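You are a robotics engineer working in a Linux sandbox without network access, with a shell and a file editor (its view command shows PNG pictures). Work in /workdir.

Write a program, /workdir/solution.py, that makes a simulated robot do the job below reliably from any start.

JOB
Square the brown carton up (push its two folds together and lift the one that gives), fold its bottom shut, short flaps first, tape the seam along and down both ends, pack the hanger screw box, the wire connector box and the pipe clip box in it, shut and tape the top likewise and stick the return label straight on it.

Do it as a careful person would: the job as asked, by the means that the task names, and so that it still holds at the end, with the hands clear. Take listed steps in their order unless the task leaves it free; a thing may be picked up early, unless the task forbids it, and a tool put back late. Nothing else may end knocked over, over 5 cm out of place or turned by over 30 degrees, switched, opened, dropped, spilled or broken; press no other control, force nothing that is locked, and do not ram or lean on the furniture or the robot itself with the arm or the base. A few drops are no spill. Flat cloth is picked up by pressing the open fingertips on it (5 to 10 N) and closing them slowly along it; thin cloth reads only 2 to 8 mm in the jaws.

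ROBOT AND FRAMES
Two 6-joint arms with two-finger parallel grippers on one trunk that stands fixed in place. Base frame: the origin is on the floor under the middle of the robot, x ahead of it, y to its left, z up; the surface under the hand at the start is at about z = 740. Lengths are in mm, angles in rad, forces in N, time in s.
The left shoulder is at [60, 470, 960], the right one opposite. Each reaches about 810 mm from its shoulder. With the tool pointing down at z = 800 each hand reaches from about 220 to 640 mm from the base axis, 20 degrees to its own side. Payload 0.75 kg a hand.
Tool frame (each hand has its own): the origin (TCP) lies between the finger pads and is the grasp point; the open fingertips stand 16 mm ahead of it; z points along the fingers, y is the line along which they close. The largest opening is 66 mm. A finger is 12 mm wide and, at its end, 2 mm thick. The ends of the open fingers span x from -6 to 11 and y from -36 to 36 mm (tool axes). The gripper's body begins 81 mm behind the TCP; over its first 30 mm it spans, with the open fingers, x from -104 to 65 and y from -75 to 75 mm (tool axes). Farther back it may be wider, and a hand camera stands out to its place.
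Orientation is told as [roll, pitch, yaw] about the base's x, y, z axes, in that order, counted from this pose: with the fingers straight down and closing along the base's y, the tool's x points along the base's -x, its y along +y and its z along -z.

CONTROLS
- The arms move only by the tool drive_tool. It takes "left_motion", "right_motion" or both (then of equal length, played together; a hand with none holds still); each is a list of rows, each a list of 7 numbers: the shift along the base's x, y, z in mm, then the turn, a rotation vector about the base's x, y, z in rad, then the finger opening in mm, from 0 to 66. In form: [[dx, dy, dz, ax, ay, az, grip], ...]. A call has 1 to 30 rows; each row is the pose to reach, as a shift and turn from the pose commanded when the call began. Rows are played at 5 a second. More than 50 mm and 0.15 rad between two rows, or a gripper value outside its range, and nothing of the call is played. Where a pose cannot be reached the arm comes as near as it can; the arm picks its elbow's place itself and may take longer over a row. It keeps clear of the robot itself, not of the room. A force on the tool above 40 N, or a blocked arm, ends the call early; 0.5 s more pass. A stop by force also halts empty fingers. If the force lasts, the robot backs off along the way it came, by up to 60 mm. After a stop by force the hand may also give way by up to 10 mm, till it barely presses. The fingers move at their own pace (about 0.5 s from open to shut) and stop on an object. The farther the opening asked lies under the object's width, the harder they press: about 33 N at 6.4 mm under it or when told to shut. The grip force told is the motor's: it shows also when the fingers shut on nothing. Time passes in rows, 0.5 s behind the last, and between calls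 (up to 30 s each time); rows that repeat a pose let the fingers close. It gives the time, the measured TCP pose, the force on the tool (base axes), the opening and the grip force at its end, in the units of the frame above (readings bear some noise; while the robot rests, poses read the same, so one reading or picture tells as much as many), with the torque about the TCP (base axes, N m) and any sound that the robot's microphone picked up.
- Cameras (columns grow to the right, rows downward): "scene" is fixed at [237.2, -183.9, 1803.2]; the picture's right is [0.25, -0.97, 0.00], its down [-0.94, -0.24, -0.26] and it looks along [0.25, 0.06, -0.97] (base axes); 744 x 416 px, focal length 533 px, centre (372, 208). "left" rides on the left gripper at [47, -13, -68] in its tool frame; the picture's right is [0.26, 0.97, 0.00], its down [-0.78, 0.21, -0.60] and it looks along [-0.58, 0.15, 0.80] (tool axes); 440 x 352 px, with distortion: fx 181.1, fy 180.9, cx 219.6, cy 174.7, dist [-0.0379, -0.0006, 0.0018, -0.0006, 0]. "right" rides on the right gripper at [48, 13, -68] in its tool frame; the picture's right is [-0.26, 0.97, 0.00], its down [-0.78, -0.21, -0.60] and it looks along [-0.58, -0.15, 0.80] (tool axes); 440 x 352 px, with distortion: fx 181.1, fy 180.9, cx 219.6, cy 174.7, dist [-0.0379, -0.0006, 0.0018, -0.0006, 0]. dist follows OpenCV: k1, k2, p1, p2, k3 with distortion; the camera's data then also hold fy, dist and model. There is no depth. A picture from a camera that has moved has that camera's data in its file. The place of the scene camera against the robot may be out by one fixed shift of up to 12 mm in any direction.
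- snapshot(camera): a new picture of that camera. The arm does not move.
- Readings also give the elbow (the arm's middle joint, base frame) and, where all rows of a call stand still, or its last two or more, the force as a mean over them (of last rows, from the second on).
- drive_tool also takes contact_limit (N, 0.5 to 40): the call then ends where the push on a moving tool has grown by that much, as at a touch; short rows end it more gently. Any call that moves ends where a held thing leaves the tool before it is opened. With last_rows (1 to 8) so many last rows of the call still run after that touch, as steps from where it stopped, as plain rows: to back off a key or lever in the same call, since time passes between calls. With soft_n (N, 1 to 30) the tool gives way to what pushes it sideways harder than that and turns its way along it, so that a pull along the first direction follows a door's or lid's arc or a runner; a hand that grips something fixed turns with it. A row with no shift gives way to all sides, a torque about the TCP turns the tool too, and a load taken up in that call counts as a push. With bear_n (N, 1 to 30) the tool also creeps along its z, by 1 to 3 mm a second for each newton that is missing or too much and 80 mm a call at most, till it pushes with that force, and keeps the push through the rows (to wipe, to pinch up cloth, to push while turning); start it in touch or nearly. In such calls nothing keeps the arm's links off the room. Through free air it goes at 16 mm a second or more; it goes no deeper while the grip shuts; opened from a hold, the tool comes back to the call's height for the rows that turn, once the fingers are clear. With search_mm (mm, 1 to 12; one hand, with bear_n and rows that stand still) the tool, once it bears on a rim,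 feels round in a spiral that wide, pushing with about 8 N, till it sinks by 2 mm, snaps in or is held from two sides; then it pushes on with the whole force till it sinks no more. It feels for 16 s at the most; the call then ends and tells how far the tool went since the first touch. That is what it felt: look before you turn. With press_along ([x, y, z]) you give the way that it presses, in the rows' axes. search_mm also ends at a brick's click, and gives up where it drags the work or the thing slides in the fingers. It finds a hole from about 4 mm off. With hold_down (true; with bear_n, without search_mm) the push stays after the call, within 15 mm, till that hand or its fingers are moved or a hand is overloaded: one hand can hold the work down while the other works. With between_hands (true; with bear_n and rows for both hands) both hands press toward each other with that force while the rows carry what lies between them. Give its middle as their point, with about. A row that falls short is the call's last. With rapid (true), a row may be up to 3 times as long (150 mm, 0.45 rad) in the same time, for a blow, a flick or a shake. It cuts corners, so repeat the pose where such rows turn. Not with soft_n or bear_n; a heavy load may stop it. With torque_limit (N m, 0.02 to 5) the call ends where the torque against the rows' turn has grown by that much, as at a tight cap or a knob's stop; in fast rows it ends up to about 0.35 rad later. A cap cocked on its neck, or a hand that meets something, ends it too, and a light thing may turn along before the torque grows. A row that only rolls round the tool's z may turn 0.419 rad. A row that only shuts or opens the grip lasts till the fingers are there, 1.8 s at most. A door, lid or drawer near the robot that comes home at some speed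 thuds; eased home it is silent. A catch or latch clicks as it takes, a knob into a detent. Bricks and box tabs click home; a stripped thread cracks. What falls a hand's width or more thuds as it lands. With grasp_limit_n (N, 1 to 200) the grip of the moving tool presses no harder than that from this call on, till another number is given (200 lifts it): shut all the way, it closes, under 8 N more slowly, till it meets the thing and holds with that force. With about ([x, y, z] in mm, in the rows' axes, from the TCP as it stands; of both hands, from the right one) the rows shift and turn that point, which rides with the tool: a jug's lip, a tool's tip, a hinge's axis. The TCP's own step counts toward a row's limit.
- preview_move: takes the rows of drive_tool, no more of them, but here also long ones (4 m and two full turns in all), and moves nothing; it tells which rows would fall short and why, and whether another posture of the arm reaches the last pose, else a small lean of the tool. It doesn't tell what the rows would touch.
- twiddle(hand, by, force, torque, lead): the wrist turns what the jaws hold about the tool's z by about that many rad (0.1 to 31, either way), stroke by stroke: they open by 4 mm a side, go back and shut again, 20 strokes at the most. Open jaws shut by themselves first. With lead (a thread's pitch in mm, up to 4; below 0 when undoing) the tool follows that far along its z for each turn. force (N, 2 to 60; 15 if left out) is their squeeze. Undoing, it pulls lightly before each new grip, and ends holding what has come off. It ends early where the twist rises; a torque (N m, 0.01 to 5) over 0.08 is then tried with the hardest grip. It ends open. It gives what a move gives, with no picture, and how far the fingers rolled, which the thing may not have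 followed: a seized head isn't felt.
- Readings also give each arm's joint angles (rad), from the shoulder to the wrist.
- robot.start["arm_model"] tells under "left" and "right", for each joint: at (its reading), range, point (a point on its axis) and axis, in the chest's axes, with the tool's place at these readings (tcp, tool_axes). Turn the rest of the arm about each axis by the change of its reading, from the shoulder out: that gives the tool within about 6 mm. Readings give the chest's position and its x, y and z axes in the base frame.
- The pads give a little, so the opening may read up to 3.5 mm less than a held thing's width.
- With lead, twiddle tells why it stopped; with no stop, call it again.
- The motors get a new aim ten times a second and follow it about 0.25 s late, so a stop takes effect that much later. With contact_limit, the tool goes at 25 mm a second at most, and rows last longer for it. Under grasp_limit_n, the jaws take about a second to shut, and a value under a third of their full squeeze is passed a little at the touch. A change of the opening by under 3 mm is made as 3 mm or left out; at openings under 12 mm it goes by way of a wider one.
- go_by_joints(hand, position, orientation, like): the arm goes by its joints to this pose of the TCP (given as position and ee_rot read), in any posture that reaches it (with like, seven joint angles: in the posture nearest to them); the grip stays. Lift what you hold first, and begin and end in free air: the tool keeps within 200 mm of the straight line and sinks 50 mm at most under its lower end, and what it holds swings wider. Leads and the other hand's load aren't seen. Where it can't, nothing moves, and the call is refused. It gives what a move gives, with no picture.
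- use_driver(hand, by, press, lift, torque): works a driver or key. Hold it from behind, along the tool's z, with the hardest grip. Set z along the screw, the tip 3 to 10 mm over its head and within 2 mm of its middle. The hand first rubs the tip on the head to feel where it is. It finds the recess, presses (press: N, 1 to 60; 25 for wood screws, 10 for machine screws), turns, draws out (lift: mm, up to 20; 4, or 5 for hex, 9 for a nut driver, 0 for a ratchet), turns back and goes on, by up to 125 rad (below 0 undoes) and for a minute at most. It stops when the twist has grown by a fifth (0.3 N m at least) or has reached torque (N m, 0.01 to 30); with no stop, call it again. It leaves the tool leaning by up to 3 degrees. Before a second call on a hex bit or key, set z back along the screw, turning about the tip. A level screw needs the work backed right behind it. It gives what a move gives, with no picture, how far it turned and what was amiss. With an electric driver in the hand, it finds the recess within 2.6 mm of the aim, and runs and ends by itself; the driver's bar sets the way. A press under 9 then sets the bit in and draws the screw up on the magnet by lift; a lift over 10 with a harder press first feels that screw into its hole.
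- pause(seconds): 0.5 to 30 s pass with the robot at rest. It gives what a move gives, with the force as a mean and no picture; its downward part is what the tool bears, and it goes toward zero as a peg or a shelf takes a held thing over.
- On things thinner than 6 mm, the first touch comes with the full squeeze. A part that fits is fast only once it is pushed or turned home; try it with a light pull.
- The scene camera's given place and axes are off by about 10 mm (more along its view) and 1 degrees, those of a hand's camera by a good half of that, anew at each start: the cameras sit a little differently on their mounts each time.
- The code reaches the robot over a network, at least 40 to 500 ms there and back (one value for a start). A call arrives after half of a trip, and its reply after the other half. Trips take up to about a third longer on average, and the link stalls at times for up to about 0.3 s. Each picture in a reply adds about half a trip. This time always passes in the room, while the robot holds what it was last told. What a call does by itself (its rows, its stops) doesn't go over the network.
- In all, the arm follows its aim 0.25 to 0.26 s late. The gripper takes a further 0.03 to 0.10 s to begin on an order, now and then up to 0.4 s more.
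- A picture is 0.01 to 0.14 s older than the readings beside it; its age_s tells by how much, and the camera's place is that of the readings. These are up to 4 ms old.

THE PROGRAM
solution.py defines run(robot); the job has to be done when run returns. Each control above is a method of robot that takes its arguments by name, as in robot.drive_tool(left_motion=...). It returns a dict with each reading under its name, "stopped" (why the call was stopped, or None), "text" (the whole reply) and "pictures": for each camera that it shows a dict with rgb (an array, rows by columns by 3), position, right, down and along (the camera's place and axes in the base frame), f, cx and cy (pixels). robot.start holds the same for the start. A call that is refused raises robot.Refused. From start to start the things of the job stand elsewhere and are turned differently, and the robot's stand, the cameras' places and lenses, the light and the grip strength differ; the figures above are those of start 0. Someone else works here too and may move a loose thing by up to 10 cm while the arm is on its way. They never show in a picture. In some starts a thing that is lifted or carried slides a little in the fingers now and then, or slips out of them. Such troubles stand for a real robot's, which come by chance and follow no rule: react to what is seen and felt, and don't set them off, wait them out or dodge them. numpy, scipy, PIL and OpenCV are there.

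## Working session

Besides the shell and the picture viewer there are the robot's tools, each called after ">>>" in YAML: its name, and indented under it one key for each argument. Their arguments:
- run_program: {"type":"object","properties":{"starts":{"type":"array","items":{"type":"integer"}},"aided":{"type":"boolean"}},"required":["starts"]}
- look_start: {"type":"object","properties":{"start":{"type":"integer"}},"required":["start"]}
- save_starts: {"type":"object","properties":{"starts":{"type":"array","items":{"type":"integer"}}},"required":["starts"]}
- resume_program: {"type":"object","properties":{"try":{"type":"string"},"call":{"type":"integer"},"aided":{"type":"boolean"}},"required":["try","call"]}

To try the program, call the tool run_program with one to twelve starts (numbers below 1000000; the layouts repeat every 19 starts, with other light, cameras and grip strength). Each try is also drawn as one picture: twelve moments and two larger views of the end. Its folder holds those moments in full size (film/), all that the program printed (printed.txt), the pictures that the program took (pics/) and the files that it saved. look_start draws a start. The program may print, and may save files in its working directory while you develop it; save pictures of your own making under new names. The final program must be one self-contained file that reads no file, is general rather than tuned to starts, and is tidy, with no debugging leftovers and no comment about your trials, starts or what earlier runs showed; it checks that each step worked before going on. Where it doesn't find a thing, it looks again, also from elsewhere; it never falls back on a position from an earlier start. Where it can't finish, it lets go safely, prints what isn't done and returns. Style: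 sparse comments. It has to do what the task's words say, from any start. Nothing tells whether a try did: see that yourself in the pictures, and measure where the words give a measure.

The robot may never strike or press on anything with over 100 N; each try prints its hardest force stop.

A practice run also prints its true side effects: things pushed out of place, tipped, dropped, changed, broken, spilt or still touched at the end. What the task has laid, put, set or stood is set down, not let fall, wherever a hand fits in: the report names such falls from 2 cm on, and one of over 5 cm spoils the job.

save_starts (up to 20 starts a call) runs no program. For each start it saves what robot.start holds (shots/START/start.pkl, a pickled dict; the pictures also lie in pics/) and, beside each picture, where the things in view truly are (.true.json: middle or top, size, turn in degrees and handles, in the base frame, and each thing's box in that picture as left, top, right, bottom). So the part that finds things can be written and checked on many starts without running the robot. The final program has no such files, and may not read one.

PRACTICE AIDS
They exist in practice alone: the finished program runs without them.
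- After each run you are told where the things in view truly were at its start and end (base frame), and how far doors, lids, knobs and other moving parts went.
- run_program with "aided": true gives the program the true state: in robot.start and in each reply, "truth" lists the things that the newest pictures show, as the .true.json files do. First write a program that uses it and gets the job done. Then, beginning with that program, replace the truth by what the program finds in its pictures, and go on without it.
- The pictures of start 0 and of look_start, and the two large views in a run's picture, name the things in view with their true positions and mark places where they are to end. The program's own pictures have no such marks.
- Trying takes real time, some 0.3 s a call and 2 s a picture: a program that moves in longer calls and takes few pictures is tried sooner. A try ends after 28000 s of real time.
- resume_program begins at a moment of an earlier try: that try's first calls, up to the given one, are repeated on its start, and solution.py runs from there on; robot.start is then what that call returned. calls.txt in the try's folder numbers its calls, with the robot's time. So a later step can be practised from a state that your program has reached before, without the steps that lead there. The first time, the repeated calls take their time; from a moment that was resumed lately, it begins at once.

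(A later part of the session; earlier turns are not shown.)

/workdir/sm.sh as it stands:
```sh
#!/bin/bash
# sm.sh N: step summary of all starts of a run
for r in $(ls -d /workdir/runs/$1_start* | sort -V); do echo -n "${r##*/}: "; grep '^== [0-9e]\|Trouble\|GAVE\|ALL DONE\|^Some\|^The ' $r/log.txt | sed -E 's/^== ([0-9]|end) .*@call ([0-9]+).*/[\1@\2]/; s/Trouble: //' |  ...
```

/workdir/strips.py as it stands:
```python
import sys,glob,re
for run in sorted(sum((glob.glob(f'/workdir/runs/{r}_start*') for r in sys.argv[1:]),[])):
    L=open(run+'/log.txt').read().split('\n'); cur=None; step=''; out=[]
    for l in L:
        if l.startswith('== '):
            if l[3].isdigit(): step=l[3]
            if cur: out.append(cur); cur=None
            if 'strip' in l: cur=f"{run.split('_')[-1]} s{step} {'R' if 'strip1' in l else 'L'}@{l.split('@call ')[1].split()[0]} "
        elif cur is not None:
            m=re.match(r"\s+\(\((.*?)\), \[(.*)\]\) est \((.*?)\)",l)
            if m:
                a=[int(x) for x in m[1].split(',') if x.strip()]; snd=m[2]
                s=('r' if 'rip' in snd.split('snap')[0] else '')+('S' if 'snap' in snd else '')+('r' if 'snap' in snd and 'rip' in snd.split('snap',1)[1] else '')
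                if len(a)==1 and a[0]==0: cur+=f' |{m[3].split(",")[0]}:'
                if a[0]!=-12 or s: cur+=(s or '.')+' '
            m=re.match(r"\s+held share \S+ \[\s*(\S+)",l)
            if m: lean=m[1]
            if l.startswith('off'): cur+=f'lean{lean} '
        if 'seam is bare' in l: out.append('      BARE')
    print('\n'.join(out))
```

>>> run_program:
  starts: [100,101,102,103,104,105,106,107,108,109,110,111]
  aided: true

```text
start 100: the program ran to its end; ended at 1858 s after 1103 calls; force stops 0; side effects: none; picture: runs/139_start100/film.png
truly, at the start (base frame, mm): hanger screw box middle [398.0, 162.0, 760.0], turned 84.0 degrees; brown carton inside top [475.0, -165.0, 828.0], turned -90.0 degrees; wire connector box middle [503.0, 227.0, 760.0], turned -74.0 degrees; pipe clip box middle [512.0, 92.0, 758.0], turned 139.0 degrees; return label middle [620.0, 80.0, 815.0], turned -90.0 degrees; brown carton front bottom flap middle [426.0, -165.0, 742.0], turned to 0.0 degrees (shut 90.0, open 0.0); brown carton left bottom flap middle [430.0, -130.0, 749.0], turned to 0.0 degrees (shut 90.0, open 0.0); brown carton back bottom flap middle [426.0, -335.0, 752.0], turned to 0.0 degrees (shut 90.0, open 0.0); brown carton left wall middle [520.0, -130.0, 749.0], turned to 2.0 degrees (shut 90.0, open 0.0); brown carton back wall middle [520.0, -335.0, 752.0], turned to 178.0 degrees (shut 90.0, open 0.0); brown carton left top flap middle [610.0, -130.0, 749.0], turned to 0.0 degrees (shut 90.0, open 0.0); brown carton front top flap middle [614.0, -165.0, 742.0], turned to 0.0 degrees (shut 90.0, open 0.0); brown carton back top flap middle [614.0, -335.0, 752.0], turned to 0.0 degrees (shut 90.0, open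 0.0); label feeder middle [646.0, 80.0, 777.0], turned -90.0 degrees
truly, at the end (base frame, mm): brown carton middle [526.0, -149.0, 792.0], turned -94.0 degrees; return label middle [397.0, -142.0, 845.0], turned 176.0 degrees; red tape gun middle [548.0, -588.0, 769.0], turned 12.0 degrees
truly, parts that move: brown carton front bottom flap turns from 90 (shut) to 0 (open) degrees: 0 at the start, -1.4 to 90.7 on the way, 90 at the end; brown carton left bottom flap turns from 90 (shut) to 0 (open) degrees: 0 at the start, -0.1 to 162.9 on the way, 89.8 at the end; brown carton back bottom flap turns from 90 (shut) to 0 (open) degrees: 0 at the start, -1.3 to 90.8 on the way, 90 at the end; brown carton left wall turns from 90 (shut) to 0 (open) degrees: 2 at the start, 2 to 135 on the way, 90.2 at the end; brown carton back wall turns from 90 (shut) to 0 (open) degrees: 178 at the start, 45 to 178 on the way, 89.8 at the end; brown carton left top flap turns from 90 (shut) to 0 (open) degrees: 0 at the start, -1.7 to 162.8 on the way, 97.2 at the end; brown carton front top flap turns from 90 (shut) to 0 (open) degrees: 0 at the start, -37.2 to 90.3 on the way, 90.1 at the end; brown carton back top flap turns from 90 (shut) to 0 (open) degrees: 0 at the start, -1.5 to 90.7 on the way, 90.2 at the end

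start 101: the program ran to its end; ended at 2036 s after 1204 calls; force stops 4, the hardest at 40 N; side effects: none; picture: runs/139_start101/film.png
truly, at the start (base frame, mm): brown carton middle [380.0, -304.0, 742.0], turned -82.0 degrees; hanger screw box middle [245.0, -114.0, 760.0], turned 113.0 degrees; brown carton inside top [336.0, -309.0, 828.0], turned -82.0 degrees; wire connector box middle [346.0, -65.0, 760.0], turned -73.0 degrees; pipe clip box middle [414.0, 110.0, 758.0], turned -59.0 degrees; return label middle [526.0, -130.0, 815.0], turned -62.0 degrees; brown carton back wall middle [403.0, -472.0, 752.0], turned to 178.0 degrees (shut 90.0, open 0.0); brown carton back bottom flap middle [310.0, -484.0, 752.0], turned to 0.0 degrees (shut 90.0, open 0.0); label feeder middle [548.0, -118.0, 777.0], turned -62.0 degrees; brown carton left bottom flap middle [287.0, -281.0, 749.0], turned to 0.0 degrees (shut 90.0, open 0.0); brown carton left wall middle [376.0, -269.0, 749.0], turned to 2.0 degrees (shut 90.0, open 0.0); brown carton back top flap middle [496.0, -460.0, 752.0], turned to 0.0 degrees (shut 90.0, open 0.0); brown carton left top flap middle [465.0, -257.0, 749.0], turned to 0.0 degrees (shut 90.0, open 0.0); brown carton front bottom flap middle [287.0, -316.0, 742.0], turned to 0.0 degrees (shut 90.0, open 0.0); red tape gun middle [439.0, -675.0, 769.0], turned 13.0 degrees; brown carton front top flap middle [473.0, -291.0, 742.0], turned to 0.0 degrees (shut 90.0, open 0.0)
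truly, at the end (base frame, mm): brown carton middle [452.0, 95.0, 792.0], turned -88.0 degrees; return label middle [324.0, 85.0, 845.0], turned 3.0 degrees; red tape gun middle [443.0, -675.0, 769.0], turned 15.0 degrees; brown carton left wall middle [362.0, 215.0, 792.0], turned to 90.3 degrees (shut 90.0, open 0.0); brown carton left top flap middle [363.0, 172.0, 834.0], turned to 96.3 degrees (shut 90.0, open 0.0)
truly, parts that move: brown carton back wall turns from 90 (shut) to 0 (open) degrees: 178 at the start, 45 to 178 on the way, 89.7 at the end; brown carton back bottom flap turns from 90 (shut) to 0 (open) degrees: 0 at the start, -0.9 to 90.5 on the way, 90 at the end; brown carton left bottom flap turns from 90 (shut) to 0 (open) degrees: 0 at the start, -0.1 to 162.7 on the way, 89.7 at the end; brown carton left wall turns from 90 (shut) to 0 (open) degrees: 2 at the start, 2 to 135 on the way, 90.3 at the end; brown carton back top flap turns from 90 (shut) to 0 (open) degrees: 0 at the start, -1.4 to 90.7 on the way, 90.3 at the end; brown carton left top flap turns from 90 (shut) to 0 (open) degrees: 0 at the start, -0.1 to 162.2 on the way, 96.3 at the end; brown carton front bottom flap turns from 90 (shut) to 0 (open) degrees: 0 at the start, -0.9 to 90.6 on the way, 90 at the end; brown carton front top flap turns from 90 (shut) to 0 (open) degrees: 0 at the start, -47.4 to 90.3 on the way, 90.1 at the end

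start 102: the program ran to its end; ended at 1643 s after 1083 calls; force stops 4, the hardest at 43 N; side effects: none; picture: runs/139_start102/film.png
truly, at the start (base frame, mm): brown carton middle [490.0, -387.0, 742.0], turned -72.0 degrees; hanger screw box middle [321.0, -33.0, 760.0], turned 163.0 degrees; brown carton inside top [448.0, -401.0, 828.0], turned -72.0 degrees; wire connector box middle [477.0, 54.0, 760.0], turned 143.0 degrees; pipe clip box middle [315.0, -216.0, 758.0], turned 151.0 degrees; return label middle [558.0, -148.0, 815.0], turned -107.0 degrees; brown carton left bottom flap middle [394.0, -382.0, 749.0], turned to 0.0 degrees (shut 90.0, open 0.0); brown carton front bottom flap middle [401.0, -416.0, 742.0], turned to 0.0 degrees (shut 90.0, open 0.0); brown carton left wall middle [479.0, -353.0, 749.0], turned to 2.0 degrees (shut 90.0, open 0.0); brown carton back bottom flap middle [455.0, -578.0, 752.0], turned to 0.0 degrees (shut 90.0, open 0.0); label feeder middle [583.0, -156.0, 777.0], turned -107.0 degrees; brown carton back wall middle [544.0, -548.0, 752.0], turned to 178.0 degrees (shut 90.0, open 0.0); brown carton left top flap middle [564.0, -325.0, 749.0], turned to 0.0 degrees (shut 90.0, open 0.0); brown carton front top flap middle [579.0, -357.0, 742.0], turned to 0.0 degrees (shut 90.0, open 0.0)
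truly, at the end (base frame, mm): brown carton middle [442.0, 96.0, 792.0], turned -90.0 degrees; brown carton inside top [355.0, 96.0, 748.0], turned -90.0 degrees; return label middle [313.0, 98.0, 845.0], turned 3.0 degrees; brown carton left top flap middle [355.0, 177.0, 835.0], turned to 95.9 degrees (shut 90.0, open 0.0); brown carton left wall middle [355.0, 220.0, 792.0], turned to 90.9 degrees (shut 90.0, open 0.0); brown carton back top flap middle [312.0, 99.0, 843.0], turned to 90.2 degrees (shut 90.0, open 0.0)
truly, parts that move: brown carton left bottom flap turns from 90 (shut) to 0 (open) degrees: 0 at the start, -0.2 to 162.5 on the way, 89.7 at the end; brown carton front bottom flap turns from 90 (shut) to 0 (open) degrees: 0 at the start, -6.3 to 90.6 on the way, 90 at the end; brown carton left wall turns from 90 (shut) to 0 (open) degrees: 2 at the start, 2 to 135 on the way, 90.9 at the end; brown carton back bottom flap turns from 90 (shut) to 0 (open) degrees: 0 at the start, -0.5 to 90.7 on the way, 90 at the end; brown carton back wall turns from 90 (shut) to 0 (open) degrees: 178 at the start, 45 to 178 on the way, 89.1 at the end; brown carton left top flap turns from 90 (shut) to 0 (open) degrees: 0 at the start, -0.5 to 162.5 on the way, 95.9 at the end; brown carton front top flap turns from 90 (shut) to 0 (open) degrees: 0 at the start, -41.9 to 90.3 on the way, 90.1 at the end; brown carton back top flap turns from 90 (shut) to 0 (open) degrees: 0 at the start, -2.3 to 90.6 on the way, 90.2 at the end

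start 103: the program ran to its end; ended at 2173 s after 1392 calls; force stops 0; side effects: none; picture: runs/139_start103/film.png
truly, at the start (base frame, mm): brown carton middle [449.0, -309.0, 742.0], turned -79.0 degrees; hanger screw box middle [378.0, 168.0, 760.0], turned -101.0 degrees; brown carton inside top [405.0, -318.0, 828.0], turned -79.0 degrees; wire connector box middle [445.0, 16.0, 760.0], turned -90.0 degrees; pipe clip box middle [391.0, -130.0, 758.0], turned -4.0 degrees; return label middle [531.0, -9.0, 815.0], turned -96.0 degrees; brown carton front bottom flap middle [357.0, -327.0, 742.0], turned to 0.0 degrees (shut 90.0, open 0.0); brown carton left bottom flap middle [353.0, -292.0, 749.0], turned to 0.0 degrees (shut 90.0, open 0.0); label feeder middle [557.0, -11.0, 777.0], turned -96.0 degrees; brown carton back bottom flap middle [390.0, -494.0, 752.0], turned to 0.0 degrees (shut 90.0, open 0.0); brown carton left wall middle [442.0, -274.0, 749.0], turned to 2.0 degrees (shut 90.0, open 0.0); brown carton back wall middle [482.0, -475.0, 752.0], turned to 178.0 degrees (shut 90.0, open 0.0); brown carton left top flap middle [530.0, -256.0, 749.0], turned to 0.0 degrees (shut 90.0, open 0.0); brown carton front top flap middle [541.0, -290.0, 742.0], turned to 0.0 degrees (shut 90.0, open 0.0); brown carton back top flap middle [574.0, -457.0, 752.0], turned to 0.0 degrees (shut 90.0, open 0.0)
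truly, at the end (base frame, mm): brown carton middle [497.0, 223.0, 792.0], turned -87.0 degrees; brown carton inside top [410.0, 219.0, 748.0], turned -87.0 degrees; return label middle [368.0, 215.0, 845.0], turned 0.0 degrees; brown carton left top flap middle [406.0, 299.0, 834.0], turned to 96.3 degrees (shut 90.0, open 0.0); brown carton left wall middle [404.0, 342.0, 792.0], turned to 90.8 degrees (shut 90.0, open 0.0); brown carton back top flap middle [367.0, 219.0, 843.0], turned to 90.2 degrees (shut 90.0, open 0.0); brown carton front top flap middle [454.0, 221.0, 843.0], turned to 90.1 degrees (shut 90.0, open 0.0); brown carton back wall middle [323.0, 217.0, 792.0], turned to 89.2 degrees (shut 90.0, open 0.0); brown carton right top flap middle [415.0, 142.0, 839.0], turned to 89.9 degrees (shut 90.0, open 0.0)
truly, parts that move: brown carton front bottom flap turns from 90 (shut) to 0 (open) degrees: 0 at the start, -0.5 to 90.4 on the way, 90.1 at the end; brown carton left bottom flap turns from 90 (shut) to 0 (open) degrees: 0 at the start, -0.1 to 162.8 on the way, 89.9 at the end; brown carton back bottom flap turns from 90 (shut) to 0 (open) degrees: 0 at the start, -0.7 to 90.4 on the way, 90.1 at the end; brown carton left wall turns from 90 (shut) to 0 (open) degrees: 2 at the start, 2 to 135 on the way, 90.8 at the end; brown carton back wall turns from 90 (shut) to 0 (open) degrees: 178 at the start, 45 to 178 on the way, 89.2 at the end; brown carton left top flap turns from 90 (shut) to 0 (open) degrees: 0 at the start, -0.7 to 162.7 on the way, 96.3 at the end; brown carton front top flap turns from 90 (shut) to 0 (open) degrees: 0 at the start, -36.5 to 90.3 on the way, 90.1 at the end; brown carton back top flap turns from 90 (shut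) to 0 (open) degrees: 0 at the start, -2.6 to 90.6 on the way, 90.2 at the end

start 104: the program ran to its end; ended at 1688 s after 1159 calls; force stops 0; side effects: none; picture: runs/139_start104/film.png
truly, at the start (base frame, mm): hanger screw box middle [366.0, 9.0, 760.0], turned 63.0 degrees; brown carton inside top [416.0, -232.0, 828.0], turned -86.0 degrees; wire connector box middle [389.0, 156.0, 760.0], turned 180.0 degrees; pipe clip box middle [484.0, -45.0, 758.0], turned -179.0 degrees; return label middle [559.0, 74.0, 815.0], turned -88.0 degrees; brown carton left bottom flap middle [368.0, -200.0, 749.0], turned to 0.0 degrees (shut 90.0, open 0.0); brown carton front bottom flap middle [366.0, -235.0, 742.0], turned to 0.0 degrees (shut 90.0, open 0.0); brown carton left wall middle [457.0, -193.0, 749.0], turned to 2.0 degrees (shut 90.0, open 0.0); brown carton back bottom flap middle [379.0, -405.0, 752.0], turned to 0.0 degrees (shut 90.0, open 0.0); brown carton back wall middle [473.0, -398.0, 752.0], turned to 178.0 degrees (shut 90.0, open 0.0); brown carton left top flap middle [547.0, -187.0, 749.0], turned to 0.0 degrees (shut 90.0, open 0.0); brown carton front top flap middle [554.0, -221.0, 742.0], turned to 0.0 degrees (shut 90.0, open 0.0); brown carton back top flap middle [566.0, -391.0, 752.0], turned to 0.0 degrees (shut 90.0, open 0.0); label feeder middle [585.0, 75.0, 777.0], turned -88.0 degrees
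truly, at the end (base frame, mm): brown carton middle [489.0, -172.0, 792.0], turned -97.0 degrees; return label middle [363.0, -155.0, 845.0], turned 172.0 degrees; brown carton right wall middle [387.0, -285.0, 792.0], turned to 87.8 degrees (shut 90.0, open 0.0); brown carton right top flap middle [391.0, -242.0, 839.0], turned to 90.0 degrees (shut 90.0, open 0.0)
truly, parts that move: brown carton left bottom flap turns from 90 (shut) to 0 (open) degrees: 0 at the start, -0.3 to 162.7 on the way, 89.7 at the end; brown carton front bottom flap turns from 90 (shut) to 0 (open) degrees: 0 at the start, 0 to 90.7 on the way, 90 at the end; brown carton left wall turns from 90 (shut) to 0 (open) degrees: 2 at the start, 2 to 135 on the way, 87.8 at the end; brown carton back bottom flap turns from 90 (shut) to 0 (open) degrees: 0 at the start, 0 to 90.7 on the way, 90 at the end; brown carton back wall turns from 90 (shut) to 0 (open) degrees: 178 at the start, 45 to 178 on the way, 92.2 at the end; brown carton left top flap turns from 90 (shut) to 0 (open) degrees: 0 at the start, -0.3 to 130 on the way, 90 at the end; brown carton front top flap turns from 90 (shut) to 0 (open) degrees: 0 at the start, -36.1 to 90.3 on the way, 90.1 at the end; brown carton back top flap turns from 90 (shut) to 0 (open) degrees: 0 at the start, -1.6 to 90.3 on the way, 90.3 at the end

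start 105: the program ran to its end; ended at 1669 s after 1043 calls; force stops 0; side effects: none; picture: runs/139_start105/film.png
truly, at the start (base frame, mm): hanger screw box middle [381.0, 8.0, 760.0], turned 58.0 degrees; brown carton inside top [511.0, -248.0, 828.0], turned -95.0 degrees; wire connector box middle [390.0, 151.0, 760.0], turned 118.0 degrees; pipe clip box middle [364.0, -146.0, 758.0], turned -3.0 degrees; return label middle [576.0, 27.0, 815.0], turned -110.0 degrees; brown carton front bottom flap middle [462.0, -244.0, 742.0], turned to 0.0 degrees (shut 90.0, open 0.0); brown carton left bottom flap middle [469.0, -210.0, 749.0], turned to 0.0 degrees (shut 90.0, open 0.0); brown carton back bottom flap middle [448.0, -414.0, 752.0], turned to 0.0 degrees (shut 90.0, open 0.0); brown carton left wall middle [559.0, -217.0, 749.0], turned to 2.0 degrees (shut 90.0, open 0.0); brown carton back wall middle [542.0, -421.0, 752.0], turned to 178.0 degrees (shut 90.0, open 0.0); label feeder middle [600.0, 18.0, 777.0], turned -110.0 degrees; brown carton front top flap middle [649.0, -260.0, 742.0], turned to 0.0 degrees (shut 90.0, open 0.0); brown carton left top flap middle [648.0, -224.0, 749.0], turned to 0.0 degrees (shut 90.0, open 0.0); brown carton back top flap middle [635.0, -429.0, 752.0], turned to 0.0 degrees (shut 90.0, open 0.0); red tape gun middle [512.0, -641.0, 769.0], turned 27.0 degrees
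truly, at the end (base frame, mm): brown carton middle [470.0, -156.0, 792.0], turned -98.0 degrees; return label middle [344.0, -137.0, 845.0], turned 174.0 degrees; red tape gun middle [520.0, -633.0, 769.0], turned 30.0 degrees; brown carton right wall middle [367.0, -268.0, 792.0], turned to 87.9 degrees (shut 90.0, open 0.0); brown carton right top flap middle [372.0, -225.0, 839.0], turned to 89.9 degrees (shut 90.0, open 0.0)
truly, parts that move: brown carton front bottom flap turns from 90 (shut) to 0 (open) degrees: 0 at the start, 0 to 90.4 on the way, 90 at the end; brown carton left bottom flap turns from 90 (shut) to 0 (open) degrees: 0 at the start, -0.1 to 162.6 on the way, 89.7 at the end; brown carton back bottom flap turns from 90 (shut) to 0 (open) degrees: 0 at the start, 0 to 90.4 on the way, 90 at the end; brown carton left wall turns from 90 (shut) to 0 (open) degrees: 2 at the start, 2 to 135 on the way, 87.9 at the end; brown carton back wall turns from 90 (shut) to 0 (open) degrees: 178 at the start, 45 to 178 on the way, 92.1 at the end; brown carton front top flap turns from 90 (shut) to 0 (open) degrees: 0 at the start, -41.9 to 90.3 on the way, 90.1 at the end; brown carton left top flap turns from 90 (shut) to 0 (open) degrees: 0 at the start, -0.1 to 162 on the way, 96.2 at the end; brown carton back top flap turns from 90 (shut) to 0 (open) degrees: 0 at the start, -2.6 to 90.5 on the way, 90.2 at the end

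start 106: the program ran to its end; ended at 1582 s after 1025 calls; force stops 0; side effects: none; picture: runs/139_start106/film.png
truly, at the start (base frame, mm): hanger screw box middle [375.0, 135.0, 760.0], turned -91.0 degrees; brown carton inside top [407.0, -211.0, 828.0], turned -83.0 degrees; wire connector box middle [500.0, 114.0, 760.0], turned -157.0 degrees; pipe clip box middle [458.0, -4.0, 758.0], turned 168.0 degrees; return label middle [652.0, 80.0, 815.0], turned -107.0 degrees; brown carton back wall middle [473.0, -374.0, 752.0], turned to 178.0 degrees (shut 90.0, open 0.0); brown carton back bottom flap middle [380.0, -386.0, 752.0], turned to 0.0 degrees (shut 90.0, open 0.0); brown carton front bottom flap middle [358.0, -218.0, 742.0], turned to 0.0 degrees (shut 90.0, open 0.0); brown carton left wall middle [447.0, -171.0, 749.0], turned to 2.0 degrees (shut 90.0, open 0.0); brown carton back top flap middle [566.0, -362.0, 752.0], turned to 0.0 degrees (shut 90.0, open 0.0); brown carton left bottom flap middle [358.0, -182.0, 749.0], turned to 0.0 degrees (shut 90.0, open 0.0); brown carton front top flap middle [544.0, -194.0, 742.0], turned to 0.0 degrees (shut 90.0, open 0.0); brown carton left top flap middle [536.0, -159.0, 749.0], turned to 0.0 degrees (shut 90.0, open 0.0); red tape gun middle [541.0, -622.0, 769.0], turned -9.0 degrees
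truly, at the end (base frame, mm): brown carton middle [507.0, -96.0, 792.0], turned -88.0 degrees; return label middle [378.0, -102.0, 845.0], turned -178.0 degrees; red tape gun middle [545.0, -617.0, 769.0], turned -7.0 degrees
truly, parts that move: brown carton back wall turns from 90 (shut) to 0 (open) degrees: 178 at the start, 45 to 178 on the way, 91.4 at the end; brown carton back bottom flap turns from 90 (shut) to 0 (open) degrees: 0 at the start, -2.8 to 90.5 on the way, 90 at the end; brown carton front bottom flap turns from 90 (shut) to 0 (open) degrees: 0 at the start, -2.8 to 90.4 on the way, 90 at the end; brown carton left wall turns from 90 (shut) to 0 (open) degrees: 2 at the start, 2 to 135 on the way, 88.6 at the end; brown carton back top flap turns from 90 (shut) to 0 (open) degrees: 0 at the start, -1.7 to 90.6 on the way, 90.2 at the end; brown carton left bottom flap turns from 90 (shut) to 0 (open) degrees: 0 at the start, -0.2 to 163.2 on the way, 89.7 at the end; brown carton front top flap turns from 90 (shut) to 0 (open) degrees: 0 at the start, -40.1 to 90.3 on the way, 90.1 at the end; brown carton left top flap turns from 90 (shut) to 0 (open) degrees: 0 at the start, -0.2 to 162.6 on the way, 96.2 at the end

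start 107: the program ran to its end; ended at 1331 s after 867 calls; force stops 0; side effects: none; picture: runs/139_start107/film.png
truly, at the start (base frame, mm): hanger screw box middle [371.0, 75.0, 760.0], turned 82.0 degrees; brown carton inside top [493.0, -273.0, 828.0], turned -103.0 degrees; wire connector box middle [473.0, 34.0, 760.0], turned -37.0 degrees; pipe clip box middle [483.0, -72.0, 758.0], turned 103.0 degrees; return label middle [570.0, -20.0, 815.0], turned -90.0 degrees; brown carton front bottom flap middle [445.0, -263.0, 742.0], turned to 0.0 degrees (shut 90.0, open 0.0); brown carton left bottom flap middle [457.0, -229.0, 749.0], turned to 0.0 degrees (shut 90.0, open 0.0); brown carton back bottom flap middle [408.0, -429.0, 752.0], turned to 0.0 degrees (shut 90.0, open 0.0); brown carton left wall middle [545.0, -249.0, 749.0], turned to 2.0 degrees (shut 90.0, open 0.0); brown carton back wall middle [500.0, -449.0, 752.0], turned to 178.0 degrees (shut 90.0, open 0.0); label feeder middle [596.0, -20.0, 777.0], turned -90.0 degrees; brown carton left top flap middle [632.0, -268.0, 749.0], turned to 0.0 degrees (shut 90.0, open 0.0); brown carton front top flap middle [629.0, -303.0, 742.0], turned to 0.0 degrees (shut 90.0, open 0.0); brown carton back top flap middle [592.0, -469.0, 752.0], turned to 0.0 degrees (shut 90.0, open 0.0)
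truly, at the end (base frame, mm): brown carton middle [499.0, 211.0, 792.0], turned -84.0 degrees; brown carton inside top [413.0, 201.0, 748.0], turned -84.0 degrees; return label middle [371.0, 199.0, 845.0], turned 6.0 degrees; brown carton left top flap middle [404.0, 281.0, 834.0], turned to 96.5 degrees (shut 90.0, open 0.0); brown carton left wall middle [400.0, 323.0, 792.0], turned to 90.5 degrees (shut 90.0, open 0.0); brown carton back top flap middle [369.0, 198.0, 843.0], turned to 90.2 degrees (shut 90.0, open 0.0); brown carton front top flap middle [456.0, 206.0, 843.0], turned to 90.1 degrees (shut 90.0, open 0.0); brown carton back wall middle [326.0, 194.0, 792.0], turned to 89.5 degrees (shut 90.0, open 0.0); red tape gun middle [501.0, -696.0, 769.0], turned 10.0 degrees; brown carton right top flap middle [422.0, 124.0, 839.0], turned to 89.9 degrees (shut 90.0, open 0.0)
truly, parts that move: brown carton front bottom flap turns from 90 (shut) to 0 (open) degrees: 0 at the start, -0.3 to 90.6 on the way, 90 at the end; brown carton left bottom flap turns from 90 (shut) to 0 (open) degrees: 0 at the start, -0.1 to 163.1 on the way, 89.7 at the end; brown carton back bottom flap turns from 90 (shut) to 0 (open) degrees: 0 at the start, -0.2 to 90.6 on the way, 90 at the end; brown carton left wall turns from 90 (shut) to 0 (open) degrees: 2 at the start, 2 to 135 on the way, 90.5 at the end; brown carton back wall turns from 90 (shut) to 0 (open) degrees: 178 at the start, 45 to 178 on the way, 89.5 at the end; brown carton left top flap turns from 90 (shut) to 0 (open) degrees: 0 at the start, -0.1 to 163 on the way, 96.5 at the end; brown carton front top flap turns from 90 (shut) to 0 (open) degrees: 0 at the start, -38.4 to 90.3 on the way, 90.1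 at the end; brown carton back top flap turns from 90 (shut) to 0 (open) degrees: 0 at the start, -1.3 to 90.6 on the way, 90.2 at the end

start 108: the program ran to its end; ended at 2291 s after 1295 calls; force stops 0; side effects: none; picture: runs/139_start108/film.png
truly, at the start (base frame, mm): brown carton middle [450.0, -238.0, 742.0], turned -85.0 degrees; hanger screw box middle [342.0, 116.0, 760.0], turned 77.0 degrees; brown carton inside top [406.0, -242.0, 828.0], turned -85.0 degrees; wire connector box middle [474.0, 124.0, 760.0], turned 95.0 degrees; pipe clip box middle [354.0, -37.0, 758.0], turned 9.0 degrees; return label middle [605.0, 19.0, 815.0], turned -66.0 degrees; brown carton left bottom flap middle [357.0, -211.0, 749.0], turned to 0.0 degrees (shut 90.0, open 0.0); brown carton front bottom flap middle [357.0, -246.0, 742.0], turned to 0.0 degrees (shut 90.0, open 0.0); brown carton left wall middle [447.0, -203.0, 749.0], turned to 2.0 degrees (shut 90.0, open 0.0); brown carton back bottom flap middle [372.0, -415.0, 752.0], turned to 0.0 degrees (shut 90.0, open 0.0); brown carton back wall middle [465.0, -407.0, 752.0], turned to 178.0 degrees (shut 90.0, open 0.0); brown carton left top flap middle [536.0, -195.0, 749.0], turned to 0.0 degrees (shut 90.0, open 0.0); brown carton front top flap middle [543.0, -229.0, 742.0], turned to 0.0 degrees (shut 90.0, open 0.0); brown carton back top flap middle [559.0, -399.0, 752.0], turned to 0.0 degrees (shut 90.0, open 0.0); label feeder middle [628.0, 29.0, 777.0], turned -66.0 degrees
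truly, at the end (base frame, mm): brown carton middle [496.0, 201.0, 792.0], turned -82.0 degrees; brown carton inside top [410.0, 189.0, 748.0], turned -82.0 degrees; return label middle [367.0, 175.0, 845.0], turned 7.0 degrees; brown carton left top flap middle [398.0, 268.0, 834.0], turned to 97.0 degrees (shut 90.0, open 0.0); brown carton left wall middle [392.0, 310.0, 792.0], turned to 90.5 degrees (shut 90.0, open 0.0); brown carton back top flap middle [366.0, 184.0, 843.0], turned to 90.2 degrees (shut 90.0, open 0.0); brown carton front top flap middle [453.0, 195.0, 843.0], turned to 90.1 degrees (shut 90.0, open 0.0); brown carton back wall middle [323.0, 178.0, 792.0], turned to 89.5 degrees (shut 90.0, open 0.0); red tape gun middle [525.0, -691.0, 769.0], turned 2.0 degrees
truly, parts that move: brown carton left bottom flap turns from 90 (shut) to 0 (open) degrees: 0 at the start, -0.1 to 163.3 on the way, 89.7 at the end; brown carton front bottom flap turns from 90 (shut) to 0 (open) degrees: 0 at the start, -2.3 to 90.6 on the way, 90 at the end; brown carton left wall turns from 90 (shut) to 0 (open) degrees: 2 at the start, 2 to 135 on the way, 90.5 at the end; brown carton back bottom flap turns from 90 (shut) to 0 (open) degrees: 0 at the start, -2.3 to 90.6 on the way, 90 at the end; brown carton back wall turns from 90 (shut) to 0 (open) degrees: 178 at the start, 45 to 178 on the way, 89.5 at the end; brown carton left top flap turns from 90 (shut) to 0 (open) degrees: 0 at the start, -0.4 to 163.4 on the way, 97 at the end; brown carton front top flap turns from 90 (shut) to 0 (open) degrees: 0 at the start, -28.5 to 90.3 on the way, 90.1 at the end; brown carton back top flap turns from 90 (shut) to 0 (open) degrees: 0 at the start, -1.8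 to 90.6 on the way, 90.2 at the end

start 109: the program ran to its end; ended at 1499 s after 923 calls; force stops 1, the hardest at 40 N; side effects: none; picture: runs/139_start109/film.png
truly, at the start (base frame, mm): hanger screw box middle [351.0, 96.0, 760.0], turned -93.0 degrees; brown carton inside top [406.0, -251.0, 828.0], turned -104.0 degrees; wire connector box middle [475.0, 209.0, 760.0], turned 83.0 degrees; pipe clip box middle [372.0, -27.0, 758.0], turned -175.0 degrees; return label middle [509.0, -2.0, 815.0], turned -59.0 degrees; brown carton left bottom flap middle [370.0, -205.0, 749.0], turned to 0.0 degrees (shut 90.0, open 0.0); brown carton front bottom flap middle [358.0, -238.0, 742.0], turned to 0.0 degrees (shut 90.0, open 0.0); brown carton left wall middle [457.0, -228.0, 749.0], turned to 2.0 degrees (shut 90.0, open 0.0); brown carton back bottom flap middle [315.0, -403.0, 752.0], turned to 0.0 degrees (shut 90.0, open 0.0); brown carton back wall middle [406.0, -426.0, 752.0], turned to 178.0 degrees (shut 90.0, open 0.0); brown carton left top flap middle [545.0, -250.0, 749.0], turned to 0.0 degrees (shut 90.0, open 0.0); label feeder middle [531.0, 11.0, 777.0], turned -59.0 degrees; brown carton front top flap middle [540.0, -285.0, 742.0], turned to 0.0 degrees (shut 90.0, open 0.0); brown carton back top flap middle [497.0, -450.0, 752.0], turned to 0.0 degrees (shut 90.0, open 0.0)
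truly, at the end (base frame, mm): brown carton middle [481.0, 269.0, 792.0], turned -87.0 degrees; return label middle [353.0, 259.0, 845.0], turned 5.0 degrees; brown carton left top flap middle [390.0, 342.0, 834.0], turned to 96.2 degrees (shut 90.0, open 0.0); brown carton left wall middle [387.0, 385.0, 792.0], turned to 89.4 degrees (shut 90.0, open 0.0); brown carton back top flap middle [350.0, 261.0, 843.0], turned to 90.2 degrees (shut 90.0, open 0.0); brown carton front top flap middle [437.0, 267.0, 843.0], turned to 90.1 degrees (shut 90.0, open 0.0); brown carton back wall middle [307.0, 258.0, 792.0], turned to 90.6 degrees (shut 90.0, open 0.0); brown carton right top flap middle [398.0, 185.0, 839.0], turned to 89.9 degrees (shut 90.0, open 0.0); red tape gun middle [487.0, -646.0, 769.0], turned -2.0 degrees
truly, parts that move: brown carton left bottom flap turns from 90 (shut) to 0 (open) degrees: 0 at the start, 0 to 161.5 on the way, 89.9 at the end; brown carton front bottom flap turns from 90 (shut) to 0 (open) degrees: 0 at the start, 0 to 90.7 on the way, 90 at the end; brown carton left wall turns from 90 (shut) to 0 (open) degrees: 2 at the start, 2 to 135 on the way, 89.4 at the end; brown carton back bottom flap turns from 90 (shut) to 0 (open) degrees: 0 at the start, -1.4 to 90.7 on the way, 90 at the end; brown carton back wall turns from 90 (shut) to 0 (open) degrees: 178 at the start, 45 to 178 on the way, 90.6 at the end; brown carton left top flap turns from 90 (shut) to 0 (open) degrees: 0 at the start, -2.1 to 162.4 on the way, 96.2 at the end; brown carton front top flap turns from 90 (shut) to 0 (open) degrees: 0 at the start, -43.9 to 90.3 on the way, 90.1 at the end; brown carton back top flap turns from 90 (shut) to 0 (open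) degrees: 0 at the start, -3 to 90.7 on the way, 90.2 at the end

start 110: the program ran to its end; ended at 1551 s after 864 calls; force stops 0; side effects: none; picture: runs/139_start110/film.png
truly, at the start (base frame, mm): brown carton middle [418.0, -254.0, 742.0], turned -66.0 degrees; hanger screw box middle [344.0, 67.0, 760.0], turned -82.0 degrees; brown carton inside top [377.0, -272.0, 828.0], turned -66.0 degrees; wire connector box middle [493.0, 138.0, 760.0], turned 22.0 degrees; pipe clip box middle [452.0, -35.0, 758.0], turned -3.0 degrees; return label middle [641.0, -62.0, 815.0], turned -112.0 degrees; brown carton left wall middle [404.0, -222.0, 749.0], turned to 2.0 degrees (shut 90.0, open 0.0); brown carton left bottom flap middle [322.0, -259.0, 749.0], turned to 0.0 degrees (shut 90.0, open 0.0); brown carton front bottom flap middle [333.0, -292.0, 742.0], turned to 0.0 degrees (shut 90.0, open 0.0); brown carton back wall middle [488.0, -409.0, 752.0], turned to 178.0 degrees (shut 90.0, open 0.0); brown carton left top flap middle [486.0, -185.0, 749.0], turned to 0.0 degrees (shut 90.0, open 0.0); brown carton front top flap middle [504.0, -215.0, 742.0], turned to 0.0 degrees (shut 90.0, open 0.0); brown carton back bottom flap middle [402.0, -447.0, 752.0], turned to 0.0 degrees (shut 90.0, open 0.0); brown carton back top flap middle [573.0, -370.0, 752.0], turned to 0.0 degrees (shut 90.0, open 0.0); label feeder middle [665.0, -71.0, 777.0], turned -112.0 degrees
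truly, at the end (base frame, mm): brown carton middle [525.0, -231.0, 792.0], turned -93.0 degrees; return label middle [400.0, -222.0, 845.0], turned 178.0 degrees; brown carton right top flap middle [435.0, -304.0, 839.0], turned to 90.0 degrees (shut 90.0, open 0.0); brown carton right wall middle [431.0, -347.0, 792.0], turned to 90.6 degrees (shut 90.0, open 0.0); red tape gun middle [546.0, -637.0, 769.0], turned 28.0 degrees; brown carton back top flap middle [395.0, -222.0, 843.0], turned to 90.2 degrees (shut 90.0, open 0.0)
truly, parts that move: brown carton left wall turns from 90 (shut) to 0 (open) degrees: 2 at the start, 2 to 134.9 on the way, 90.6 at the end; brown carton left bottom flap turns from 90 (shut) to 0 (open) degrees: 0 at the start, -0.1 to 162.5 on the way, 89.7 at the end; brown carton front bottom flap turns from 90 (shut) to 0 (open) degrees: 0 at the start, -0.5 to 90.6 on the way, 90 at the end; brown carton back wall turns from 90 (shut) to 0 (open) degrees: 178 at the start, 45.1 to 178 on the way, 89.4 at the end; brown carton left top flap turns from 90 (shut) to 0 (open) degrees: 0 at the start, -0.1 to 162.9 on the way, 97.2 at the end; brown carton front top flap turns from 90 (shut) to 0 (open) degrees: 0 at the start, -37.5 to 90.3 on the way, 90.1 at the end; brown carton back bottom flap turns from 90 (shut) to 0 (open) degrees: 0 at the start, -0.5 to 90.8 on the way, 90 at the end; brown carton back top flap turns from 90 (shut) to 0 (open) degrees: 0 at the start, -2 to 90.6 on the way, 90.2 at the end

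start 111: the program ran to its end; ended at 1761 s after 1130 calls; force stops 0; side effects: none; picture: runs/139_start111/film.png
truly, at the start (base frame, mm): hanger screw box middle [275.0, -30.0, 760.0], turned 95.0 degrees; brown carton inside top [375.0, -265.0, 828.0], turned -90.0 degrees; wire connector box middle [435.0, 76.0, 760.0], turned -72.0 degrees; pipe clip box middle [405.0, -83.0, 758.0], turned -132.0 degrees; return label middle [520.0, -20.0, 815.0], turned -90.0 degrees; brown carton back wall middle [420.0, -435.0, 752.0], turned to 178.0 degrees (shut 90.0, open 0.0); brown carton back bottom flap middle [326.0, -435.0, 752.0], turned to 0.0 degrees (shut 90.0, open 0.0); brown carton back top flap middle [514.0, -435.0, 752.0], turned to 0.0 degrees (shut 90.0, open 0.0); brown carton front bottom flap middle [326.0, -265.0, 742.0], turned to 0.0 degrees (shut 90.0, open 0.0); brown carton left wall middle [420.0, -230.0, 749.0], turned to 2.0 degrees (shut 90.0, open 0.0); brown carton left bottom flap middle [330.0, -230.0, 749.0], turned to 0.0 degrees (shut 90.0, open 0.0); brown carton front top flap middle [514.0, -265.0, 742.0], turned to 0.0 degrees (shut 90.0, open 0.0); brown carton left top flap middle [510.0, -230.0, 749.0], turned to 0.0 degrees (shut 90.0, open 0.0); red tape gun middle [444.0, -696.0, 769.0], turned 10.0 degrees
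truly, at the end (base frame, mm): brown carton middle [439.0, -251.0, 792.0], turned -93.0 degrees; return label middle [310.0, -237.0, 845.0], turned 179.0 degrees; brown carton right top flap middle [349.0, -322.0, 839.0], turned to 90.0 degrees (shut 90.0, open 0.0); brown carton right wall middle [345.0, -365.0, 792.0], turned to 91.6 degrees (shut 90.0, open 0.0); red tape gun middle [448.0, -694.0, 769.0], turned 12.0 degrees; brown carton back top flap middle [309.0, -239.0, 843.0], turned to 90.3 degrees (shut 90.0, open 0.0); brown carton front top flap middle [396.0, -249.0, 843.0], turned to 90.1 degrees (shut 90.0, open 0.0); brown carton back wall middle [266.0, -236.0, 792.0], turned to 88.4 degrees (shut 90.0, open 0.0)
truly, parts that move: brown carton back wall turns from 90 (shut) to 0 (open) degrees: 178 at the start, 45 to 178 on the way, 88.4 at the end; brown carton back bottom flap turns from 90 (shut) to 0 (open) degrees: 0 at the start, 0 to 90.6 on the way, 90 at the end; brown carton back top flap turns from 90 (shut) to 0 (open) degrees: 0 at the start, -1.2 to 90.5 on the way, 90.3 at the end; brown carton front bottom flap turns from 90 (shut) to 0 (open) degrees: 0 at the start, 0 to 90.5 on the way, 90 at the end; brown carton left wall turns from 90 (shut) to 0 (open) degrees: 2 at the start, 2 to 135 on the way, 91.6 at the end; brown carton left bottom flap turns from 90 (shut) to 0 (open) degrees: 0 at the start, -0.1 to 162.8 on the way, 89.9 at the end; brown carton front top flap turns from 90 (shut) to 0 (open) degrees: 0 at the start, -43.7 to 90.3 on the way, 90.1 at the end; brown carton left top flap turns from 90 (shut) to 0 (open) degrees: 0 at the start, -1.3 to 162.6 on the way, 96.6 at the end
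```

```bash
cd /workdir; ./sm.sh 139 700; python3 strips.py 139 | cut -c1-110; cat build.py
```

```text
139_start100: [0@0] an arm was stopped on its way. [1@83] [2@155] [3@415] [4@436] [5@474] [6@496] [7@518] [8@539] some of the seam is bare. some of the seam is bare. [9@1012] ALL DONE [end@1103] 

139_start101: [0@0] an arm was stopped on its way. [1@119] [2@231] [3@500] [4@522] [5@544] [6@566] [7@588] [8@609] the tape gun slipped from the fingers. some of the seam is bare. the tape gun slipped from the fingers. [9@1111] ALL DONE [end@1204] 

139_start102: [0@0] [1@115] [2@215] [3@477] [4@497] [5@519] [6@539] [7@561] [8@582] some of the seam is bare. [9@973] an arm was stopped on its way. ALL DONE [end@1083] 

139_start103: [0@0] [1@120] [2@204] the carton is not where it stood. [3@494] [4@514] [5@551] [6@573] [7@594] [8@615] some of the seam is bare. some of the seam is bare. some of the seam is bare. Some of the seam may still be bare. [9@1284] ALL DONE [end@1392] 

139_start104: [0@0] [1@91] [2@163] some of the seam is bare. [3@572] [4@592] [5@614] [6@652] [7@674] [8@695] some of the seam is bare. [9@1067] ALL DONE [end@1159] 

139_start105: [0@0] [1@102] [2@173] [3@427] [4@447] [5@485] [6@505] [7@527] [8@547] some of the seam is bare. [9@952] ALL DONE [end@1043] 

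139_start106: [0@0] [1@93] [2@164] [3@422] [4@442] [5@464] [6@505] [7@540] [8@560] some of the seam is bare. [9@933] ALL DONE [end@1025] 

139_start107: [0@0] [1@86] [2@168] [3@422] [4@442] [5@464] [6@486] [7@507] [8@528] [9@776] ALL DONE [end@867] 

139_start108: [0@0] [1@80] [2@153] some of the seam is bare. [3@516] [4@536] [5@558] [6@580] [7@615] [8@635] some of the seam is bare. some of the seam is bare. some of the seam is bare. Some of the seam may still be bare. [9@1198] ALL DONE [end@1295] 

139_start109: [0@0] [1@76] [2@202] [3@468] [4@488] [5@509] [6@531] [7@553] [8@574] some of the seam is bare. [9@832] ALL DONE [end@923] 

139_start110: [0@0] [1@73] [2@163] [3@416] [4@436] [5@458] [6@480] [7@502] [8@523] [9@775] ALL DONE [end@864] 

139_start111: [0@0] [1@133] [2@227] some of the seam is bare. [3@614] [4@634] [5@656] [6@678] [7@699] [8@720] some of the seam is bare. [9@1039] ALL DONE [end@1130] 

start100 s2 R@246 lean25.5 r r r r r r r . . . .  |130:. . . r S . 
start100 s2 L@318 lean37.3 r r r r r r . . . . .  |129:r r r r rS . 
start100 s8 R@624 lean29.4 r r r r r r r . . . .  |137:r r r r . S 
start100 s8 L@696 lean29.3 r r r r r r . . . . .  |130:r r r r rSr S 
      BARE
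start100 s8 R@838 lean27.6 r r r r r r r . . . .  |132:r r r r r S 
      BARE
start100 s8 R@940 lean31.1 r r r r r r . . . .  |127:r r r r S . 
start101 s2 R@337 lean29.9 r r r r r . . . . .  |134:. . . r r S 
start101 s2 L@405 lean36.8 r r r r r r r . . . .  |139:. . . r rS . 
start101 s8 R@728 lean33.6 r r r r r r . . . .  |130:. . r r r S 
start101 s8 L@794 lean32.8 r r r r r r . . . .  |141:. . . . . . . .  |140:. . . . . . . .  |83:r r r r r rS 
      BARE
start101 s8 L@984 lean29.4 r r r r r r r . . . .  |134:. . . . . . . .  |133:. . . . . . . .  |131:. . . . r S
start102 s2 R@303 lean28.3 r r r r r . . . . .  |127:. . r r S . 
start102 s2 L@373 lean36.5 r r r r r r . . . .  |138:r r r r rS . 
start102 s8 R@666 lean26.1 r r r r r . . . . .  |126:. . r r S . 
start102 s8 L@737 lean25.8 r r r r r r r . . . .  |136:r r r r . S 
      BARE
start102 s8 L@876 lean33.2 r r r r r r . . . .  |141:r r r r rS . 
start103 s2 R@325 lean22.1 r r r r r r r . . . .  |135:. . . r S . 
start103 s2 L@397 lean27.7 r r r r r r r . . . .  |132:r r r r rS . 
start103 s8 R@699 lean21.3 r r r r r r r . . . .  |126:. r r r S . 
start103 s8 L@771 lean25.6 r r r r r r r . . . .  |133:. . r r . S 
      BARE
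start103 s8 L@911 lean27.6 r r r r r r r . . . .  |126:. r r r S . 
      BARE
start103 s8 L@1050 lean26.3 r r r r r r r . . . .  |131:. r r r . S 
      BARE
start103 s8 L@1189 lean25.4 r r r r r r r . . . .  |129:r r r r S . 
start104 s2 R@255 lean27.6 r r r r r r . . . .  |134:. . . . . . . .  |118:. S S S . . . .  |117:. . . . r rS 
start104 s2 L@361 lean21.7 r r r r r r . . . .  |131:. . . r rSr S 
      BARE
start104 s2 R@500 lean26. r r r r r r . . . .  |135:. . . r rSr S 
start104 s8 R@779 lean29.7 r r r r r r . . . . .  |132:r r r r . S 
start104 s8 L@851 lean26.2 r r r r r r r . . . .  |129:r r r r S . 
      BARE
start104 s8 R@995 lean30. r r r r r r r . . . .  |126:. . . r S . 
start105 s2 R@261 lean27.2 r r r r r r r . . . .  |133:. . r r S . 
start105 s2 L@331 lean31.3 r r r r r r r . . . .  |128:. . . r S . 
start105 s8 R@632 lean28.1 r r r r r r . . . . .  |129:r r r r Sr . 
start105 s8 L@704 lean31.9 r r r r r r r . . . .  |134:r r r r S . 
      BARE
start105 s8 L@843 lean34. r r r r r r . . . .  |132:. . . r Sr . 
start106 s2 R@253 lean24.6 r r r r r r r . . . .  |127:. r r r Sr S 
start106 s2 L@324 lean35.6 r r r r r r . . . .  |132:r r r r rS . 
start106 s8 R@644 lean26. r r r r r r . . . . .  |128:r r r r . S 
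start106 s8 L@717 lean37. r r r r r r r . . . .  |134:r r r r rSr . 
      BARE
start106 s8 R@861 lean23.6 r r r r r r r . . . .  |130:. . . r Sr . 
start107 s2 R@257 lean29.6 r r r r r r . . . .  |131:. . r r S . 
start107 s2 L@325 lean34.6 r r r r r r . . . . .  |135:r r r r rS . 
start107 s8 R@612 lean31.1 r r r r r r . . . . .  |129:r r r r S . 
start107 s8 L@682 lean36.1 r r r r r r . . . . .  |132:r r r r Sr . 
start108 s2 R@243 lean26. r r r r r r r . . . .  |132:. . r r r rS 
start108 s2 L@315 lean34.3 r r r r r r r . . . .  |129:. . . r rS . 
      BARE
start108 s2 R@444 lean27.2 r r r r r r . . . .  |135:. r r r rS . 
start108 s8 R@720 lean27.7 r r r r r r r . . . .  |129:. . r r . S 
start108 s8 L@792 lean31. r r r r r . . . . .  |131:r r r r rSr . 
      BARE
start108 s8 R@916 lean26.8 r r r r r r . . . .  |132:r r r r . S 
      BARE
start108 s8 R@1020 lean27.9 r r r r r r . . . .  |131:r r r r . S 
      BARE
start108 s8 R@1124 lean25.4 r r r r r r . . . .  |134:. r r r . S 
start109 s2 R@306 lean34.4 r r r r r r . . . .  |120:. . . r rSr S 
start109 s2 L@378 lean25.5 r r r r r . . . . .  |126:r r r r . S 
start109 s8 R@658 lean30.2 r r r r r r r . . . .  |130:r r r r rS . 
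start109 s8 L@728 lean24.6 r r r r r r . . . . .  |126:. . r r rSr S 
      BARE
start110 s2 R@254 lean31.5 r r r r r r r . . . .  |130:. . r r S . 
start110 s2 L@322 lean34.6 r r r r r r . . . . .  |131:r r r r S . 
start110 s8 R@609 lean30.7 r r r r r r r . . . .  |126:. . r rSr Sr . 
start110 s8 L@679 lean33.5 r r r r r r r . . . .  |134:. . . r S . 
start111 s2 R@314 lean28.6 r r r r r r . . . .  |135:. . . . . . . .  |136:. . . r r rS 
start111 s2 L@402 lean26.2 r r r r r r . . . . .  |134:r r r r rS . 
      BARE
start111 s2 R@542 lean30.9 r r r r r r . . . .  |134:r r r r rS . 
start111 s8 R@804 lean29. r r r r r r . . . .  |136:r r r r rS . 
start111 s8 L@876 lean23.9 r r r r r r . . . .  |134:. . . . . . . .  |134:. . . . . . . .  |134:. . . . . S 
      BARE
"""Concatenate src into one file, without the debugging lines."""
import re,glob,sys,ast
text='\n\n'.join(open(f).read() for f in sorted(glob.glob('/workdir/src/[a-z]_*.py')))
out=[l for l in text.split('\n') if not re.match(r'\s*(log|self\.(mark|gst|gpose|lab))\(',l)]
text='\n'.join(out); ast.parse(text)
assert not re.search(r'\b(log|mark|gst|gpose|lab|I)\(',text.replace('np.log(','')), re.findall(r'.*\b(?:log|mark|gst|gpose|lab|I)\(.*',text.replace('np.log(',''))
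open(sys.argv[1],'w').write(text); print(len(out),'lines')
```

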